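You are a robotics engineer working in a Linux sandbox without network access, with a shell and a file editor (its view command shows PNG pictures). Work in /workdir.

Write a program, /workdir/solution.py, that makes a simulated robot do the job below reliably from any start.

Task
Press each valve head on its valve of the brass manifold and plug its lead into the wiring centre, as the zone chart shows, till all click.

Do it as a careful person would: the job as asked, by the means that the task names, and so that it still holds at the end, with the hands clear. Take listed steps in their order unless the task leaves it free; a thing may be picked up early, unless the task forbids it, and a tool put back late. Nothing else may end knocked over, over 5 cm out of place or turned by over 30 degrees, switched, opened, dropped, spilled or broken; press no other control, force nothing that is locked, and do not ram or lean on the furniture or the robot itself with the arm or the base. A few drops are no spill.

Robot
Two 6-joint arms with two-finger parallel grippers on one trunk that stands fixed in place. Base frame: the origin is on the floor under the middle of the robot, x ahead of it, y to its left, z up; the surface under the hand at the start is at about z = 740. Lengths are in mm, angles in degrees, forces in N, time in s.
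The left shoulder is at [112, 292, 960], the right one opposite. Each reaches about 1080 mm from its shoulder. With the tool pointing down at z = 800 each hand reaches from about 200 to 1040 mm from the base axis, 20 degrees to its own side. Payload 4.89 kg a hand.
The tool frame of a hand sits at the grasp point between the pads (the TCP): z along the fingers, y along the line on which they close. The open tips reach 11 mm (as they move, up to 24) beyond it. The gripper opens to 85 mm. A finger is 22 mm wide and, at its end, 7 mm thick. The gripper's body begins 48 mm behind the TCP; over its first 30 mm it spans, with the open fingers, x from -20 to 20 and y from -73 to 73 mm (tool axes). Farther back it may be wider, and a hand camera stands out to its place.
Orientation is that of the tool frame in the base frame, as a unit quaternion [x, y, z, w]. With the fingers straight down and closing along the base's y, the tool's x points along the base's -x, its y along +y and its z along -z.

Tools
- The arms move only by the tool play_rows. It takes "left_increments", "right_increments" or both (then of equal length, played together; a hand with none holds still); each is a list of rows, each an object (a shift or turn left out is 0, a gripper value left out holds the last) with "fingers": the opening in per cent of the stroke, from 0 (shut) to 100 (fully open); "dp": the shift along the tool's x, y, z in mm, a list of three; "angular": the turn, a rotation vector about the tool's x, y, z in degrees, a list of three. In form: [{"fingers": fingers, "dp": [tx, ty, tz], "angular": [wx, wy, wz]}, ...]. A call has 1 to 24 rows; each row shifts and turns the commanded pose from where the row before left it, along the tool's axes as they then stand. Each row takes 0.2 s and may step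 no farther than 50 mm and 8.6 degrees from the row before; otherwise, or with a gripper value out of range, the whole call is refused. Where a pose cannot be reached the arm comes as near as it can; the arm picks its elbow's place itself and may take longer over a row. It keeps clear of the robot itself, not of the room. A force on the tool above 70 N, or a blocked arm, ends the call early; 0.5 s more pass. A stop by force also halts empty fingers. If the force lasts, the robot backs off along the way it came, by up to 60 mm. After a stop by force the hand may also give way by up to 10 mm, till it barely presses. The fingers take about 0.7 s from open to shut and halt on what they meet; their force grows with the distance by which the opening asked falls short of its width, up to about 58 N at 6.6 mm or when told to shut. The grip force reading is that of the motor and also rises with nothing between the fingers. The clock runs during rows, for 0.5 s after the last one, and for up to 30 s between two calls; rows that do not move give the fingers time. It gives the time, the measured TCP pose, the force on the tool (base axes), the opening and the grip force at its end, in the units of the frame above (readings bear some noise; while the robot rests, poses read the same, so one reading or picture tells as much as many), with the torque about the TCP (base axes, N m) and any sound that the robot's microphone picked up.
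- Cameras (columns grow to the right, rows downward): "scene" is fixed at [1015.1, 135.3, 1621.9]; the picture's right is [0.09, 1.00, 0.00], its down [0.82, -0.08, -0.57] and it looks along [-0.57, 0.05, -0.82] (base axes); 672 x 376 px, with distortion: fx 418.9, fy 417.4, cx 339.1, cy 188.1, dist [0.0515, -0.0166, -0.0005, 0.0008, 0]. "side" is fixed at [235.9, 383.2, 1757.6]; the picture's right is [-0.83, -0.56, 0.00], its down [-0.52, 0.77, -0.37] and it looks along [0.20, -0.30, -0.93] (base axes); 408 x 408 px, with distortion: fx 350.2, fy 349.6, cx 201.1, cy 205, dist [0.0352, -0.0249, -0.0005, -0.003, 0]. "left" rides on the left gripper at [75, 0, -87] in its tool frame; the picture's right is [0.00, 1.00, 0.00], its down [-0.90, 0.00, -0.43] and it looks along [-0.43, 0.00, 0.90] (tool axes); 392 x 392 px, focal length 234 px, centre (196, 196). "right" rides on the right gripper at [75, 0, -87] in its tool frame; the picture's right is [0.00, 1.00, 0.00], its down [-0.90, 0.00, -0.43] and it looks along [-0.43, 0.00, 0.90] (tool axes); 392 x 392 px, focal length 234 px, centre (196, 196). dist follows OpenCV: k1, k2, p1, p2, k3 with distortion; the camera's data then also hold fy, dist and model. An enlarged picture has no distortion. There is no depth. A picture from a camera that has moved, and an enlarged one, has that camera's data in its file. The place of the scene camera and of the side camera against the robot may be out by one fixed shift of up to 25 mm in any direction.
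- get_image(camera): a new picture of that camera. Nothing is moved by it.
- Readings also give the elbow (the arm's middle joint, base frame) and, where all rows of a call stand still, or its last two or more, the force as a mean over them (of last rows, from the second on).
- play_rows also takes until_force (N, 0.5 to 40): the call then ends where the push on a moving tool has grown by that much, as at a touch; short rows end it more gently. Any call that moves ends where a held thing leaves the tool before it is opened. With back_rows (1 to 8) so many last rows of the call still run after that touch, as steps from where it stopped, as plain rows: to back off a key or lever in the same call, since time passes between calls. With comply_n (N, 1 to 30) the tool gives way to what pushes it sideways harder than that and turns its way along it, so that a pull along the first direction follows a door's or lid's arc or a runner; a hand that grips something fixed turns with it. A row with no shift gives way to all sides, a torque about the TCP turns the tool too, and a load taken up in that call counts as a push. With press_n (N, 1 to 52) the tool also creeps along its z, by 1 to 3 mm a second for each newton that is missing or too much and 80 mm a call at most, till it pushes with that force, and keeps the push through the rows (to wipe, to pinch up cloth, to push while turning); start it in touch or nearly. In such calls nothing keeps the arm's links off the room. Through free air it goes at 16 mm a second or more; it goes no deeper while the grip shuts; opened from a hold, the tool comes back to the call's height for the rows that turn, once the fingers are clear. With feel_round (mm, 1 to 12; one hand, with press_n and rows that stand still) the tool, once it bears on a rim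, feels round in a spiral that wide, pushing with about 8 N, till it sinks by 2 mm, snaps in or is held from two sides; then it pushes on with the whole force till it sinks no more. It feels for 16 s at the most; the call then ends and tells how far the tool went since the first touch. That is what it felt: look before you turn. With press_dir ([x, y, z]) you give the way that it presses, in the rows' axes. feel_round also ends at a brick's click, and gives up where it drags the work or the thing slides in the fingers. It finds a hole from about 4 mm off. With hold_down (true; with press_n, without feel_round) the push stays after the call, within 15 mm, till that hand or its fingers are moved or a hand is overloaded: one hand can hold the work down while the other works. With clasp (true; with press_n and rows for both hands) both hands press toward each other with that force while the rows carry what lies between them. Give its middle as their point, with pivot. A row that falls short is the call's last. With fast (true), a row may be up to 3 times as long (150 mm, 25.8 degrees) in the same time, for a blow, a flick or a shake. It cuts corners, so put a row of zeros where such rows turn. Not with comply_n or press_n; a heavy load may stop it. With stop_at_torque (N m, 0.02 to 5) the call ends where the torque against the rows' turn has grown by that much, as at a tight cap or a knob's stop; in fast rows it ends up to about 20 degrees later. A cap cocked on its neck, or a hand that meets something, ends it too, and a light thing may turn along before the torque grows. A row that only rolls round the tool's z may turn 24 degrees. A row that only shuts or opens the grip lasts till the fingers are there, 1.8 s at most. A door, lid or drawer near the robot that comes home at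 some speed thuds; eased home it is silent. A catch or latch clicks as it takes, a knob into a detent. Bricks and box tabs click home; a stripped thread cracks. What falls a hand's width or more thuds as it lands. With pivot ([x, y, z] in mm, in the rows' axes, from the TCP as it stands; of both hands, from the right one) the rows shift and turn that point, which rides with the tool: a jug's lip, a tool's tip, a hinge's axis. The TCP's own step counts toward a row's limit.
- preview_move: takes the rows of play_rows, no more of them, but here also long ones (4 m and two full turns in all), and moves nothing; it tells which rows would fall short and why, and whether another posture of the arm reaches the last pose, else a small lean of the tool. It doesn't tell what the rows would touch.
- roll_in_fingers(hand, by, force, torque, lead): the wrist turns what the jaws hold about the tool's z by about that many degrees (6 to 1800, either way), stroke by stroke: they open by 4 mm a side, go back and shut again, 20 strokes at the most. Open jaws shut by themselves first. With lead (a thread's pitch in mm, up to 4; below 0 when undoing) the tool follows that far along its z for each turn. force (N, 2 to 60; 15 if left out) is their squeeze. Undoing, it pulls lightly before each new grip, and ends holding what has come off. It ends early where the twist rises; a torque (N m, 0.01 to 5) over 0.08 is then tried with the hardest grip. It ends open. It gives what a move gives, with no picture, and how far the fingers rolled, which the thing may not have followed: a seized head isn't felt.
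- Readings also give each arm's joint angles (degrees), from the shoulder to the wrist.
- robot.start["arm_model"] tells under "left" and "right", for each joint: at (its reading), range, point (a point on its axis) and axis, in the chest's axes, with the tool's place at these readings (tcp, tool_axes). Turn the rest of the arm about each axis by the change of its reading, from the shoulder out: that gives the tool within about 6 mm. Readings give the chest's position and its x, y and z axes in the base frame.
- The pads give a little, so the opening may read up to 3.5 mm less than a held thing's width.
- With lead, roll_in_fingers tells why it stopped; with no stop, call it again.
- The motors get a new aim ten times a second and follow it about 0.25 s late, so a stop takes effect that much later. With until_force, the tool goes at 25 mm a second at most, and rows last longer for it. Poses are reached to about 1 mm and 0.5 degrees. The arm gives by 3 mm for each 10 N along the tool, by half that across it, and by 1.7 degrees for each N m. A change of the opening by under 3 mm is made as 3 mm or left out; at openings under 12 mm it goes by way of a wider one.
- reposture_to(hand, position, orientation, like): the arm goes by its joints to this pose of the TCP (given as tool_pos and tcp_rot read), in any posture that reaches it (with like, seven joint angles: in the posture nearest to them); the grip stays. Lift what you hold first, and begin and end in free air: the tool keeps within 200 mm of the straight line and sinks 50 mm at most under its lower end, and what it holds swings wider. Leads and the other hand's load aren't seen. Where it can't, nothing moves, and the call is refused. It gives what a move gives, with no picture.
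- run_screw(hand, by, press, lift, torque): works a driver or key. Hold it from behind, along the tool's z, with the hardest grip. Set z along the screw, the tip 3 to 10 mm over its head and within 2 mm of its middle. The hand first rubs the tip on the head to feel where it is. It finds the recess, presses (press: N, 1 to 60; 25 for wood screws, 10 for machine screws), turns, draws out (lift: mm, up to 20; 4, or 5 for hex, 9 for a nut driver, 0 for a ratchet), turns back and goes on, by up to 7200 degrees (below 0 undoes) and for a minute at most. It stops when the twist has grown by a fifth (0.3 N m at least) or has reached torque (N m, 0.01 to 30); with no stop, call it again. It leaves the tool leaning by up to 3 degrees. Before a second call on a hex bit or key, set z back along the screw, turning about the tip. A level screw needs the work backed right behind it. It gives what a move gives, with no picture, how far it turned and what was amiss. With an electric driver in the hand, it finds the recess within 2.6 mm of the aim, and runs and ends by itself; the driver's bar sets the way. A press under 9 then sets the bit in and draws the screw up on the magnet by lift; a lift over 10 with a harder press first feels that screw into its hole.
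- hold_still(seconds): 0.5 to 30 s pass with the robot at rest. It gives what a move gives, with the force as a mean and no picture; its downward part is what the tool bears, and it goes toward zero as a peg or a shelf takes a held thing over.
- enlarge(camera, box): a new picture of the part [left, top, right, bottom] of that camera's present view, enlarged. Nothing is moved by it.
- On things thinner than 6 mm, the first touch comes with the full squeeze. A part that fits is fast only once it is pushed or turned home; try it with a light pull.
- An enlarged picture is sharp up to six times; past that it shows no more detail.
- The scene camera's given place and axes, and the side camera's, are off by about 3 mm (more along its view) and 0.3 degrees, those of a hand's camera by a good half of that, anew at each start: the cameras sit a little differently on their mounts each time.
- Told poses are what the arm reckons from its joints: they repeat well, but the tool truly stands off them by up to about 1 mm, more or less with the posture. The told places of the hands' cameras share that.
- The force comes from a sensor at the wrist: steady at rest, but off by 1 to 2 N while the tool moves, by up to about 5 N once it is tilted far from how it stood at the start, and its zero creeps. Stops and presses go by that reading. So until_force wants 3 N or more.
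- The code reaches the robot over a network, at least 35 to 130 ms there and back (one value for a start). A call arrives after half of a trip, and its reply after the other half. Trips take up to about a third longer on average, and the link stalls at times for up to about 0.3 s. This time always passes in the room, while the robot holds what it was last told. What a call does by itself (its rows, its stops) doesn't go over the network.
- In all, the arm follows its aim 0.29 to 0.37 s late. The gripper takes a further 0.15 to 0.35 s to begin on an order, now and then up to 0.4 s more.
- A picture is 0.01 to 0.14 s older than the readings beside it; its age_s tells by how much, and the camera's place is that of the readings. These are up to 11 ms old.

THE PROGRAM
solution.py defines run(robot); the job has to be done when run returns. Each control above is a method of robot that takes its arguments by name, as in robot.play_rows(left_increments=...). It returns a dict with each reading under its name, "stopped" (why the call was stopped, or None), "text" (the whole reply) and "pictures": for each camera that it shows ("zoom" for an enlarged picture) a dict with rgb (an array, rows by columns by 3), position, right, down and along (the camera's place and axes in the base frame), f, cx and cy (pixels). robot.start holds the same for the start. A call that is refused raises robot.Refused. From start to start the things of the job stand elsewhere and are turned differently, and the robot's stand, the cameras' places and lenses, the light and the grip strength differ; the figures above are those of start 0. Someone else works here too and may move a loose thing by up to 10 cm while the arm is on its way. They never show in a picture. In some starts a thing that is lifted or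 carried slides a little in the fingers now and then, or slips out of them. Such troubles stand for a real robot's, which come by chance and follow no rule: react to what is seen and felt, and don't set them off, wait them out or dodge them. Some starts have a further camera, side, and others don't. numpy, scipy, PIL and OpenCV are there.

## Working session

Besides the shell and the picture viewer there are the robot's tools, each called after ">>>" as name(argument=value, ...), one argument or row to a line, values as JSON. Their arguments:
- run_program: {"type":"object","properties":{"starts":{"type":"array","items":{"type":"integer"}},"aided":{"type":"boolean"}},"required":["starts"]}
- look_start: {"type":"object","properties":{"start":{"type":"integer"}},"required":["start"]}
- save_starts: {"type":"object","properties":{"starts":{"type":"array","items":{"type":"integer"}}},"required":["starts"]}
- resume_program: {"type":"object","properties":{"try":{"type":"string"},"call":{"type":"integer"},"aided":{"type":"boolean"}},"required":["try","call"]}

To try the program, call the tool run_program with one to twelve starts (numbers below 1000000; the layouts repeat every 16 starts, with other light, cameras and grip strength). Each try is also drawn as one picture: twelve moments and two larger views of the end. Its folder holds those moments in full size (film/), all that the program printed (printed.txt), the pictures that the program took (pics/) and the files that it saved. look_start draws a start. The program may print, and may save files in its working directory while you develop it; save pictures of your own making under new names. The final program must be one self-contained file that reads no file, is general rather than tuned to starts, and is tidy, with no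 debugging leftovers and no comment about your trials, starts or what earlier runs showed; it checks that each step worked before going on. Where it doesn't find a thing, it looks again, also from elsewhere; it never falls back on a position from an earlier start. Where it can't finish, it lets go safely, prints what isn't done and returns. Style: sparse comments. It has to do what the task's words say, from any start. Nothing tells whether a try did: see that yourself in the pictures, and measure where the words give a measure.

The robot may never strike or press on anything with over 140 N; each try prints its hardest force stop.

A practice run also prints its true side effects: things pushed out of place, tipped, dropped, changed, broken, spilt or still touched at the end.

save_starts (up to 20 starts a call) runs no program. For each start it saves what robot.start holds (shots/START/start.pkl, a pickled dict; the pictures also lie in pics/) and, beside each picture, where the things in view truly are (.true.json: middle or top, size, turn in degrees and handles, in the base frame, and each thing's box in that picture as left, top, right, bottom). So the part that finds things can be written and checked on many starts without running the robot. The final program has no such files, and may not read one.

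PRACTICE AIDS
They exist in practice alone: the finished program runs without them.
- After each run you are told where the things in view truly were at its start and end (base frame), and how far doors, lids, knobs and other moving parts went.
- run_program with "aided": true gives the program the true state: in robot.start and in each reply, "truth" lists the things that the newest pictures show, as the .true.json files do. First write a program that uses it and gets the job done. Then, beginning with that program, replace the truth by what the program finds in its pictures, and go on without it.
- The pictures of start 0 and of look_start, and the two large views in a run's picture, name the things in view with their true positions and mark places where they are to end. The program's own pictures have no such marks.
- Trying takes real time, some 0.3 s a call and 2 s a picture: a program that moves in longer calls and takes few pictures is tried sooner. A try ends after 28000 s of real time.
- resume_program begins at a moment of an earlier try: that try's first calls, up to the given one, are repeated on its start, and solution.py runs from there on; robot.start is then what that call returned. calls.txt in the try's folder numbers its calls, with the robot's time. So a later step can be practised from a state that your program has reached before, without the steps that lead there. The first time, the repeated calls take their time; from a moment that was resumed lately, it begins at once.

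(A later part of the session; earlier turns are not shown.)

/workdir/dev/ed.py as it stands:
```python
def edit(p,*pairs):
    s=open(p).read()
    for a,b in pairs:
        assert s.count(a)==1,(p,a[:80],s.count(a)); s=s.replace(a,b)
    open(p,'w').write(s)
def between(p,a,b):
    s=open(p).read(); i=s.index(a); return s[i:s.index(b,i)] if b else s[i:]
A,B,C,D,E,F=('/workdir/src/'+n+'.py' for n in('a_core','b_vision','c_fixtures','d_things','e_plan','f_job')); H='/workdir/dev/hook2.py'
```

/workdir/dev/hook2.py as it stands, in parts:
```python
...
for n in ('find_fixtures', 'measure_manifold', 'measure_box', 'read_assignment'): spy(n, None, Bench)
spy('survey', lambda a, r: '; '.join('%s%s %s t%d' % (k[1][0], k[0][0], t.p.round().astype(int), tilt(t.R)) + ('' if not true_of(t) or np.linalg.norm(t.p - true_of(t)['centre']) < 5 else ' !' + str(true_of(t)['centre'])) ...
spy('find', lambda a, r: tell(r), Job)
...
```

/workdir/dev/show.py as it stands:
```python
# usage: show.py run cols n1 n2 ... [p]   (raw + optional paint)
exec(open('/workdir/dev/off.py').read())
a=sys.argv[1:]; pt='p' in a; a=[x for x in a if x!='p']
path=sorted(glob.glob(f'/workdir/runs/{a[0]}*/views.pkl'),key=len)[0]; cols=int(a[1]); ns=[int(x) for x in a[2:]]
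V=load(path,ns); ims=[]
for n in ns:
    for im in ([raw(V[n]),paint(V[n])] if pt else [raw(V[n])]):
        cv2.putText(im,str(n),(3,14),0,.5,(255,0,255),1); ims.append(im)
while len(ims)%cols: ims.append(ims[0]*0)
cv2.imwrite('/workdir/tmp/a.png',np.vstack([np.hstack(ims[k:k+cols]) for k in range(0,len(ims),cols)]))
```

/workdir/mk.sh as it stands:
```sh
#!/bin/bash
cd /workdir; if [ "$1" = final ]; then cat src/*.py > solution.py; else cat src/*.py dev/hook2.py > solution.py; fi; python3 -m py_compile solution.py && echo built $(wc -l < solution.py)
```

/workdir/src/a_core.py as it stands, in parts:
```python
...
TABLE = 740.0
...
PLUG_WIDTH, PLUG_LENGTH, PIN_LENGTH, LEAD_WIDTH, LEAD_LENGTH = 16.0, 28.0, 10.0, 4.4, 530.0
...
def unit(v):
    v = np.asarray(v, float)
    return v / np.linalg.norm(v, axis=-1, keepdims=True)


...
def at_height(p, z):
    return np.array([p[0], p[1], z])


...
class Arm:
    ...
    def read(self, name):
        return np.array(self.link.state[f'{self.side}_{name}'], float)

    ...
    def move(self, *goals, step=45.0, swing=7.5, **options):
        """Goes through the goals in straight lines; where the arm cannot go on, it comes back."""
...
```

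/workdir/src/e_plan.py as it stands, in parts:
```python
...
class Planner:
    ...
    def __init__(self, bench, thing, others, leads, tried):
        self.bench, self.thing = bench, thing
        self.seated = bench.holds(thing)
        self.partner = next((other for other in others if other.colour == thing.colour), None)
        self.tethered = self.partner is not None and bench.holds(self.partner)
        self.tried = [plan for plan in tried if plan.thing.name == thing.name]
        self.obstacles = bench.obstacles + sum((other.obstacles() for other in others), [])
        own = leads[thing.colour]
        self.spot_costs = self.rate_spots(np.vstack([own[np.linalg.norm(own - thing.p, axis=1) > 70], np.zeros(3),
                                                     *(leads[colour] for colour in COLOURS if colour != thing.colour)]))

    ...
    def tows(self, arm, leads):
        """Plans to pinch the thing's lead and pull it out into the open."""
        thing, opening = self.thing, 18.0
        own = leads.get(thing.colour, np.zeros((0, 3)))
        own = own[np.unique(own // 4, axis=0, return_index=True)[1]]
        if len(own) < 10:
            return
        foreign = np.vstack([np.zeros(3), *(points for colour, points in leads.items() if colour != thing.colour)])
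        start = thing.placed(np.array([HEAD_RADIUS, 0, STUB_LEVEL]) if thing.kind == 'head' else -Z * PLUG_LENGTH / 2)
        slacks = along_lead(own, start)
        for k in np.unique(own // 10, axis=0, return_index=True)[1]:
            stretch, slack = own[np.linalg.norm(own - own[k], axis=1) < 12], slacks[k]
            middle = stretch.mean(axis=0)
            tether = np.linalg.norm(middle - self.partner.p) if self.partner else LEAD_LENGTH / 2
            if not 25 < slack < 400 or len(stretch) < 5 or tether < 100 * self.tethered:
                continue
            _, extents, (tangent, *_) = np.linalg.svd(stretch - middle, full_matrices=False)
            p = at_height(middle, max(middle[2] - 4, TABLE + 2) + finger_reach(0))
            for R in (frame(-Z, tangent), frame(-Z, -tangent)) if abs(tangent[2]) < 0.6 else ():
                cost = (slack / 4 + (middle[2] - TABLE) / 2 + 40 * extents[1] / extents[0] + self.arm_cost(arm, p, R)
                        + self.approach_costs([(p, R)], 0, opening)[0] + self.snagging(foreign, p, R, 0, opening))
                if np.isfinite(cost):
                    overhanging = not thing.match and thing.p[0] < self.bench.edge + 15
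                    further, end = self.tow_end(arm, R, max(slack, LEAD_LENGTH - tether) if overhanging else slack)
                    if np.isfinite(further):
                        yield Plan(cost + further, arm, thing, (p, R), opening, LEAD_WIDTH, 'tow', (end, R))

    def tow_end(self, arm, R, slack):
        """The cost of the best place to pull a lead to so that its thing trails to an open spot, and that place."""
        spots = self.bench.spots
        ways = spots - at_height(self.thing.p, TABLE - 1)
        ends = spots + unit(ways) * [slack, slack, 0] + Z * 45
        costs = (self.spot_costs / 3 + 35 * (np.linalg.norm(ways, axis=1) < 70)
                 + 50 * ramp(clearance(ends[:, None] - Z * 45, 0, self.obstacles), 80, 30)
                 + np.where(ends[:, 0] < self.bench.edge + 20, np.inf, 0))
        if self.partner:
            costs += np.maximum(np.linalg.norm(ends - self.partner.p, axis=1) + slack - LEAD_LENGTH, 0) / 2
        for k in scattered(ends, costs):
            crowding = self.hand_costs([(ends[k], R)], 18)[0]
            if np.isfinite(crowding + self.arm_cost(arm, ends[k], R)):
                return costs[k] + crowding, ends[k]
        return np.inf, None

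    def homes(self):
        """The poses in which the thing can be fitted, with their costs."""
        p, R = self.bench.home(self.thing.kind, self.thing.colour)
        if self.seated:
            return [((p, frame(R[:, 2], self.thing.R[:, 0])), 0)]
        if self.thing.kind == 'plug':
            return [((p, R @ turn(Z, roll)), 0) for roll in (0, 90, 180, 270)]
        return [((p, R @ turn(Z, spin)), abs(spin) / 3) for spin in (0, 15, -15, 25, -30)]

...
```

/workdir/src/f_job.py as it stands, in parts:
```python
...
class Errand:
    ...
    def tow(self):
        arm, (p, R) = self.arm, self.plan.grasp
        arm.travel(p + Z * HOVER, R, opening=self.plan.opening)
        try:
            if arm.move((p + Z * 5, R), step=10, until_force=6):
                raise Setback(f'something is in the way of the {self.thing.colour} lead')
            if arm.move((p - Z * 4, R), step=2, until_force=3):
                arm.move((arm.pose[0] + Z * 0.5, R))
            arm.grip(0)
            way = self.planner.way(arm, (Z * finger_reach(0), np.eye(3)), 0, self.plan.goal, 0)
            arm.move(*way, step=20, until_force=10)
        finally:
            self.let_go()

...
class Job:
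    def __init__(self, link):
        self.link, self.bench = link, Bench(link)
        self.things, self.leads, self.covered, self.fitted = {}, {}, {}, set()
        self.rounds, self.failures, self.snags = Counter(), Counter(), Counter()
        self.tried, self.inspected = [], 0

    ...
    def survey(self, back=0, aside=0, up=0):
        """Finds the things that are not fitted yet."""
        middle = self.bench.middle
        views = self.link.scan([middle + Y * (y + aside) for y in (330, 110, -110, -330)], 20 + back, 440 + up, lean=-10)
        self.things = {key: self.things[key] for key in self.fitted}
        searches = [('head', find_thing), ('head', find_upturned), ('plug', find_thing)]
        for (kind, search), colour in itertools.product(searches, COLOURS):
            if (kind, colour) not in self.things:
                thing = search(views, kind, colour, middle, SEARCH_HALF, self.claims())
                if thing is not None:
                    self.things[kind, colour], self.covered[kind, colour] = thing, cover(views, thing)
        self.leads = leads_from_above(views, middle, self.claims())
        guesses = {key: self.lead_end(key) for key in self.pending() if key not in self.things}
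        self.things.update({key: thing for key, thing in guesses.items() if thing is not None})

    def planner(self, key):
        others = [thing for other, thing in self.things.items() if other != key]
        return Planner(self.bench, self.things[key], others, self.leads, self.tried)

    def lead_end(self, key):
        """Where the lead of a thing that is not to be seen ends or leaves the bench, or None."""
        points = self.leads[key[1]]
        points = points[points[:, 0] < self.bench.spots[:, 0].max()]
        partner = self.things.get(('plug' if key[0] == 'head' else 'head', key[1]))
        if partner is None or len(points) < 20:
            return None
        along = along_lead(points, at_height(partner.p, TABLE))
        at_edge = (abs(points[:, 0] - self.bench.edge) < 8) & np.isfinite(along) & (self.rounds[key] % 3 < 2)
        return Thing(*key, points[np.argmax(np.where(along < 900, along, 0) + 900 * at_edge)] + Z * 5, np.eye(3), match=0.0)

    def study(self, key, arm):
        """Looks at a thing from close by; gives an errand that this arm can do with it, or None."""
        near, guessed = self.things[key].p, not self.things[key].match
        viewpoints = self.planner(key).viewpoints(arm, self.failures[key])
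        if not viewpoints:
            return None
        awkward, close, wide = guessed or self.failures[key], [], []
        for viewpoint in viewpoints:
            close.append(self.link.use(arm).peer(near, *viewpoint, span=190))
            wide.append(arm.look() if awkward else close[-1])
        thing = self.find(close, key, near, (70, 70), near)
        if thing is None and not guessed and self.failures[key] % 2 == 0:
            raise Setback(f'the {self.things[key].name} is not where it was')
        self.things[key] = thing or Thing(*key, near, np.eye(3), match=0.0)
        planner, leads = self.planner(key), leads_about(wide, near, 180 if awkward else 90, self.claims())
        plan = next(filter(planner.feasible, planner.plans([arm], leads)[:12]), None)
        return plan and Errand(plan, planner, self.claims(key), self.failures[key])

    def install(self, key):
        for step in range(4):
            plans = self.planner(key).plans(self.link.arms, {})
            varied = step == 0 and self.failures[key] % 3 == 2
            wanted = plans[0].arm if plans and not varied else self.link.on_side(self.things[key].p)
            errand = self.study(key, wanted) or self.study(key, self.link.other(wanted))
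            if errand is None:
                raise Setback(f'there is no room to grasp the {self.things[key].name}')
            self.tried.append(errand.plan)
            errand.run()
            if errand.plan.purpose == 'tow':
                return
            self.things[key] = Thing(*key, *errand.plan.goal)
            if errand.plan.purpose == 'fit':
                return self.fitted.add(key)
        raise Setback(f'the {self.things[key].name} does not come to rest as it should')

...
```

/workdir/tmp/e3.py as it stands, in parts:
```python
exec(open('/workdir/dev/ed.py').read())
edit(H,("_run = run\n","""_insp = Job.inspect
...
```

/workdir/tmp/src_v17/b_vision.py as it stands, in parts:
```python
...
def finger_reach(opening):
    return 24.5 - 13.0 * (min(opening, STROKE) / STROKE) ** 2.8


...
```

```bash
cd /workdir; cut -c1-165 runs/019_start42/log.txt | grep -v "heard @.*snap" | sed -n 100,125p;  python3 dev/show.py 019_start42 4 1 2 11 12 21 22 151 152 154 155 156 157
```

```text
   stop @604 row 5 (left hand): touch [0.2 5.1 1.3]
   stop @607 row 8 (left hand): touch [-0.8  1.6  2.8]
SETBACK @610 v158 the green plug is held back
survey @623 v162 gp [439  50 748] t90 
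======== @623 v162 plug green
find @635 v168 green plug [439.4  50.3 748. ] tilt 90 ax -32 ex 0 m 0.80 err [0.4 0.3 0. ] T90/-122.0 
run @636 v168 [420.5  62.  771. ] right fit cost 187 open 34 tilt 42->42 goal [ 485.3 -224.8  784.4]
   stop @644 row 4 (right hand): touch [ 3.2  1.8 -3.4]
   stop @647 row 8 (right hand): touch [ 3.  -0.3 -1.2]
SETBACK @650 v169 the green plug is held back
survey @664 v173 gp [439  51 748] t90 
======== @664 v173 plug green
find @676 v179 green plug [439.3  50.5 748. ] tilt 90 ax -35 ex 0 m 0.79 err [0.3 0.5 0. ] T90/-125.0 
run @677 v179 [421.1  63.2 771. ] left fit cost 152 open 25 tilt 42->42 goal [ 485.3 -224.8  784.4]
   stop @684 row 5 (left hand): touch [1.1 4.6 1.7]
   stop @687 row 8 (left hand): touch [0.4 2.  3. ]
SETBACK @690 v180 the green plug is held back
Traceback (most recent call last):
  File "solution.py", line 1953, in run
    try: _run(Proxy(robot))
         ~~~~^^^^^^^^^^^^^^
  File "solution.py", line 1860, in run
    job.work()
    ~~~~~~~~^^
  File "solution.py", line 1829, in work
    self.survey(*VIEWPOINTS[self.failures.total() % len(VIEWPOINTS)])
```

View /workdir/tmp/a.png

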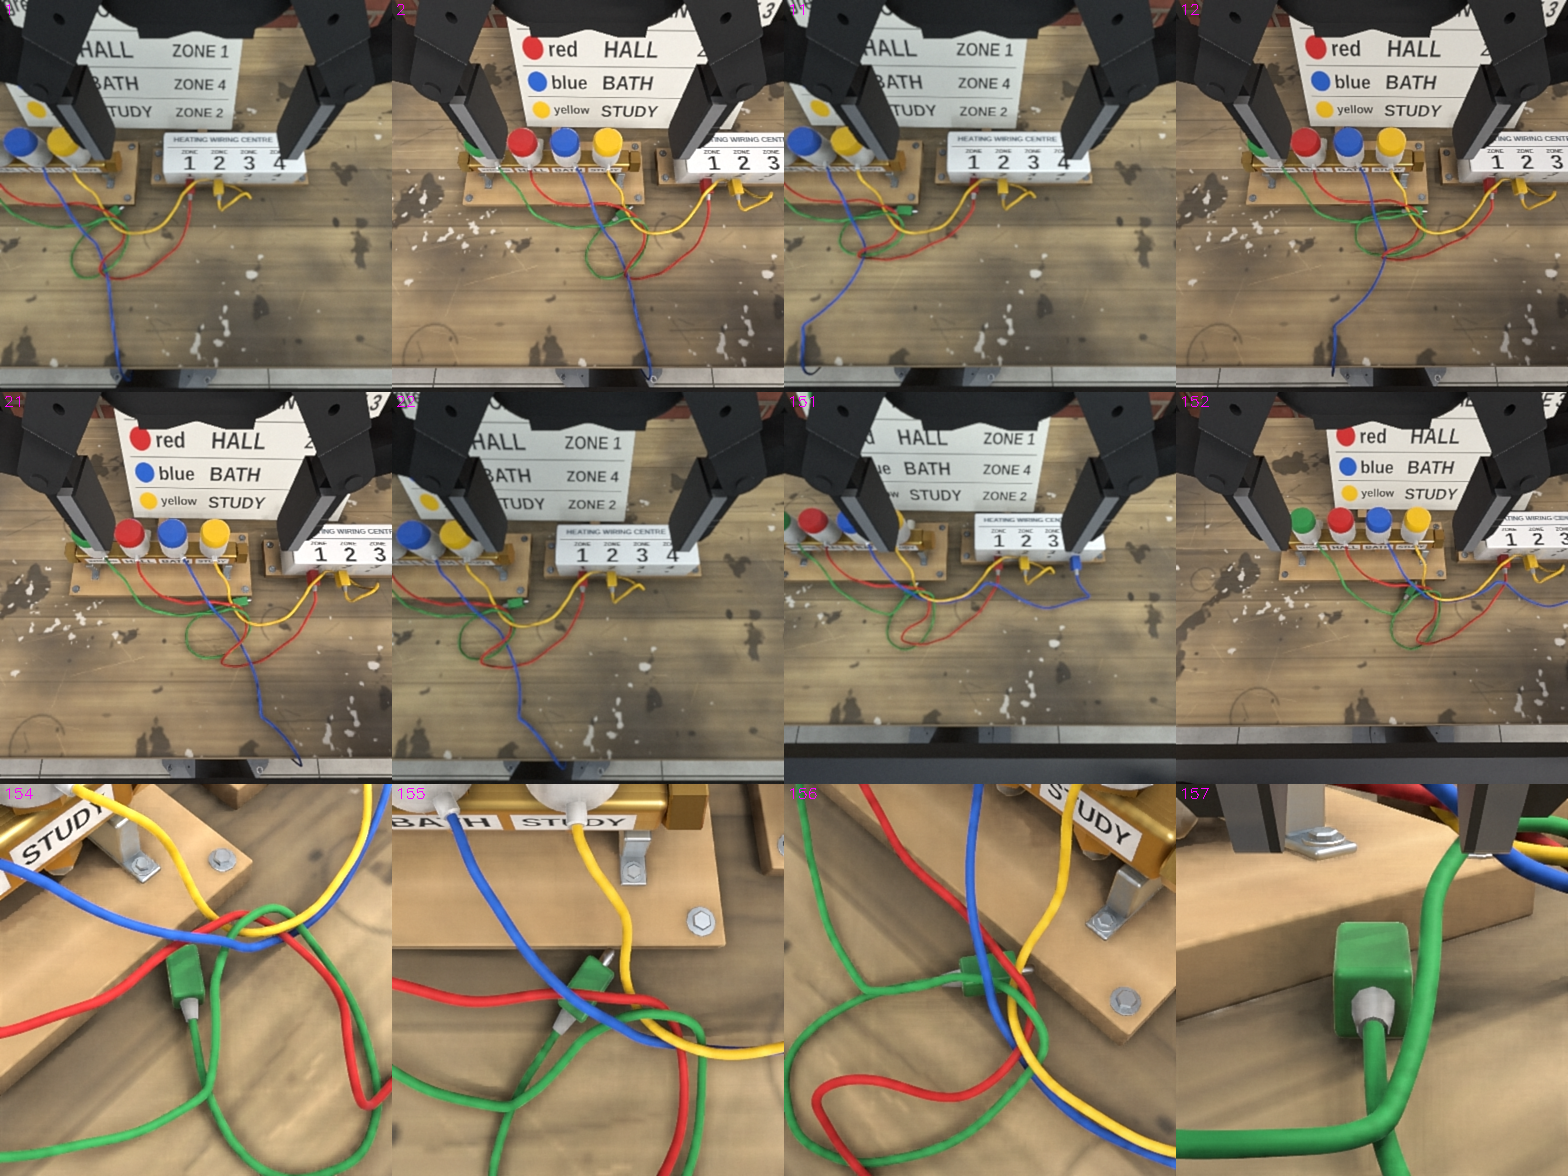

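```bash
cd /workdir; cat > tmp/e.py <<'E'
exec(open('/workdir/dev/ed.py').read())
edit(E,
('''        self.tried = [plan''','''        self.hanging = not thing.match and thing.p[0] < bench.edge + 15 and self.partner is not None
        self.tried = [plan'''),
('''                    overhanging = not thing.match and thing.p[0] < self.bench.edge + 15
                    further, end = self.tow_end(arm, R, max(slack, LEAD_LENGTH - tether) if overhanging else slack)
''','''                    further, end = self.tow_end(arm, R, *((0, tether - 20) if self.hanging else (slack, LEAD_LENGTH - slack)))
'''),
('''    def tow_end(self, arm, R, slack):''','''    def tow_end(self, arm, R, slack, leash):'''),
("axis=1) + slack - LEAD_LENGTH, 0) / 2","axis=1) - leash, 0) / 2"),
('''    def homes(self):''','''    def hoist(self, p, R):
        """The pose to which a lead, pinched at p, is raised to bring up what hangs over the bench's edge."""
        ahead = at_height(p - self.partner.p, 0)
        return at_height(self.partner.p + unit(ahead) * min(120, np.linalg.norm(ahead)), TABLE + 320), R

    def homes(self):'''))
edit(F,
('''            way = self.planner.way(arm, (Z * finger_reach(0), np.eye(3)), 0, self.plan.goal, 0)
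            arm.move(*way, step=20, until_force=10)
''','''            if self.planner.hanging:
                arm.move(self.planner.hoist(p, R), step=20, until_force=10)
            way = self.planner.way(arm, (Z * finger_reach(0), np.eye(3)), 0, self.plan.goal, 0)
            arm.move(*way, step=20, until_force=10)
'''),
('''                if thing is not None:
                    self.things[kind, colour], self''','''                if thing is not None and not self.disproved(thing):
                    self.things[kind, colour], self'''),
('''    def planner(self, key):''','''    def disproved(self, thing):
        """Whether closer looks have lately found nothing where a survey shows this thing."""
        misses = sum(missed.name == thing.name and np.linalg.norm(missed.p - thing.p) < 30 for missed in self.missed)
        return misses >= (1 if thing.match < 0.55 else 2)

    def planner(self, key):'''),
('''        if thing is None and not guessed and self.failures[key] % 2 == 0:
''','''        if thing is None and not guessed:
            self.missed.append(self.things[key])
'''),
('''            if errand.plan.purpose == 'tow':
                return
''','''            self.missed.clear()
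            if errand.plan.purpose == 'tow':
                return
'''),
("self.tried, self.inspected = [], 0","self.tried, self.missed, self.inspected = [], [], 0"),
(" & np.isfinite(along) & (self.rounds[key] % 3 < 2)"," & (self.rounds[key] % 3 < 2)"),
("+ 900 * at_edge)]","+ 900 * at_edge * (at_edge.sum() > 3))]"))
edit(H,("+ ('' if t.match else ' GUESS')","+ (' m%.2f' % t.match if t.match < 0.6 else '')"))
E
python3 tmp/e.py && python3 dev/resume.py 018_start42 "gh rh bh yh rp yp"
```

```text
built 1973
```

>>> resume_program(
  try="018_start42",
  call=898,
  aided=true,
)

```text
start 42: the program ran to its end; ended at 1946 s after 201 calls; force stops 0; side effects: none; picture: runs/020_start42/film.png
truly, at the start (base frame, mm): green valve lead middle [266.0, 173.0, 744.0]; green valve head middle [339.0, 26.0, 761.0], turned 12.0 degrees; green zone plug middle [327.0, 126.0, 748.0], turned 169.0 degrees; red valve lead middle [383.0, -245.0, 744.0]; red valve head middle [472.0, -129.0, 761.0], turned 171.0 degrees; red zone plug middle [410.0, -84.0, 748.0], turned 0.0 degrees; blue valve lead middle [358.0, -125.0, 751.0]; blue valve head middle [237.0, -66.0, 761.0], turned 59.0 degrees; blue zone plug middle [317.0, -111.0, 748.0], turned -2.0 degrees; yellow valve lead middle [331.0, 212.0, 747.0]; yellow valve head middle [248.0, 56.0, 762.0], turned 173.0 degrees; yellow zone plug middle [394.0, 162.0, 748.0], turned -162.0 degrees; zone chart middle [691.0, 0.0, 876.0], turned -91.0 degrees
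truly, at the end (base frame, mm): green valve lead middle [421.0, 1.0, 800.0]; green valve head middle [525.0, 243.0, 856.0], turned -55.0 degrees; green zone plug middle [483.0, -226.0, 785.0], turned -88.0 degrees; red valve lead middle [403.0, -6.0, 787.0]; red valve head middle [525.0, 181.0, 856.0], turned -80.0 degrees; red zone plug middle [486.0, -125.0, 784.0], turned -90.0 degrees; blue valve lead middle [403.0, -105.0, 782.0]; blue valve head middle [525.0, 119.0, 856.0], turned -59.0 degrees; blue zone plug middle [486.0, -275.0, 784.0], turned -90.0 degrees; yellow valve lead middle [464.0, -110.0, 789.0]; yellow valve head middle [525.0, 57.0, 856.0], turned -86.0 degrees; yellow zone plug middle [484.0, -176.0, 785.0], turned 92.0 degrees
All heads and plugs have clicked home.
```

```bash
cd /workdir; cut -c1-165 runs/020_start42/log.txt | grep -v "heard @.*snap" | head -70
```

```text
__init__ @0 v0 [524.8, 150.7, 740.0, 499.3, -199.8, 740.0, 728.0, -25.7, 879.0, 189.60000000000036, 0.1, -0.0, 4.5]
survey @13 v4 gp [444  22 748] t90 m0.42; bp [186 -35 748] t0 ![174.0, -5.0, 513.0] m0.00 
======== @13 v4 plug blue
find @26 v10 None 
run @27 v10 [241.6  -1.6 767.3] right tow cost 147 open 18 tilt 0->0 goal [319.6 -84.6 785. ]
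   stop @30 row 5 (right hand): touch [0.7 0.2 0.6]
grip @32 v10 w 2.0 z 764.2 
   stop @35 row 10 (right hand): touch [ 4.6  4.  -6. ]
survey @53 v14 gp [431  38 766] t90 ![445.0, 35.0, 748.0] m0.35; bp [291 -33 752] t83 
======== @53 v14 plug blue
find @62 v17 blue plug [291.6 -32.2 748. ] tilt 90 ax 56 ex 0 m 0.88 err [0.6 0.8 0. ] T90/-34.0 
run @63 v17 [285.8 -40.7 772.2] left fit cost 16 open 34 tilt 20->20 goal [ 485.3 -274.8  784.4]
sight_hold @73 v19 d [-0.2 -0.  -0.2] ang 0.0 c 0.62 w 15.9 | nominal err [ 0.8  0.5 -0.4] T90/-90.0 | seen err [ 0.6  0.5 -0.6] T 
press @89 v19 True off [ 1.4  0.2 -0.2] F [-23.6   6.5   1. ] 
survey @106 v23 gp [435  42 761] t100 ![445.0, 35.0, 748.0] m0.28 
======== @106 v23 plug green
find @116 v26 green plug [444.7  35.7 747.2] tilt 96 ax -53 ex -3 m 0.76 err [-0.3  0.7 -0.8] T90/-144.0 
run @117 v26 [395.6  86.9 766.5] left tow cost 126 open 18 tilt 0->0 goal [312.3  70.5 785. ]
   stop @120 row 5 (left hand): touch [ 0.3 -0.4  1.9]
grip @122 v26 w 3.2 z 763.9 
survey @139 v30 gp [382  50 748] t90 
======== @139 v30 plug green
find @149 v33 green plug [381.9  50.9 748. ] tilt 90 ax -28 ex 0 m 0.82 err [-0.1  0.9  0. ] T90/-118.0 
run @150 v33 [372.8  55.8 772.2] left fit cost 15 open 34 tilt 20->20 goal [ 485.3 -224.8  784.4]
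sight_hold @160 v35 d [-0.1  0.  -0.1] ang 0.7 c 0.59 w 15.9 | nominal err [ 0.1  1.2 -0.3] T90/-90.0 | seen err [ 0.   1.2 -0.4] T 
press @181 v35 True off [ 1.2 -0.3  1.4] F [-48.5   9.9   8.6] 
inspect @200 v39 fitted 8 
calls 201 views 39
```

```bash
cd /workdir && ls && ls runs | tail -30 && wc -l src/*.py && cat mk.sh
```

```text
__pycache__
dev
mk.sh
pics
runs
shots
solution.py
src
start0
tmp
015_start10
015_start11
015_start3
016_start0
016_start12
016_start13
016_start14
016_start2
016_start3
016_start4
016_start5
016_start6
016_start7
016_start8
016_start9
017_start8
018_start32
018_start33
018_start34
018_start35
018_start37
018_start41
018_start42
018_start43
018_start44
018_start46
018_start47
018_start8
019_start42
020_start42
  413 src/a_core.py
  336 src/b_vision.py
  273 src/c_fixtures.py
  189 src/d_things.py
  280 src/e_plan.py
  393 src/f_job.py
 1884 total
#!/bin/bash
cd /workdir; if [ "$1" = final ]; then cat src/*.py > solution.py; else cat src/*.py dev/hook2.py > solution.py; fi; python3 -m py_compile solution.py && echo built $(wc -l < solution.py)
```

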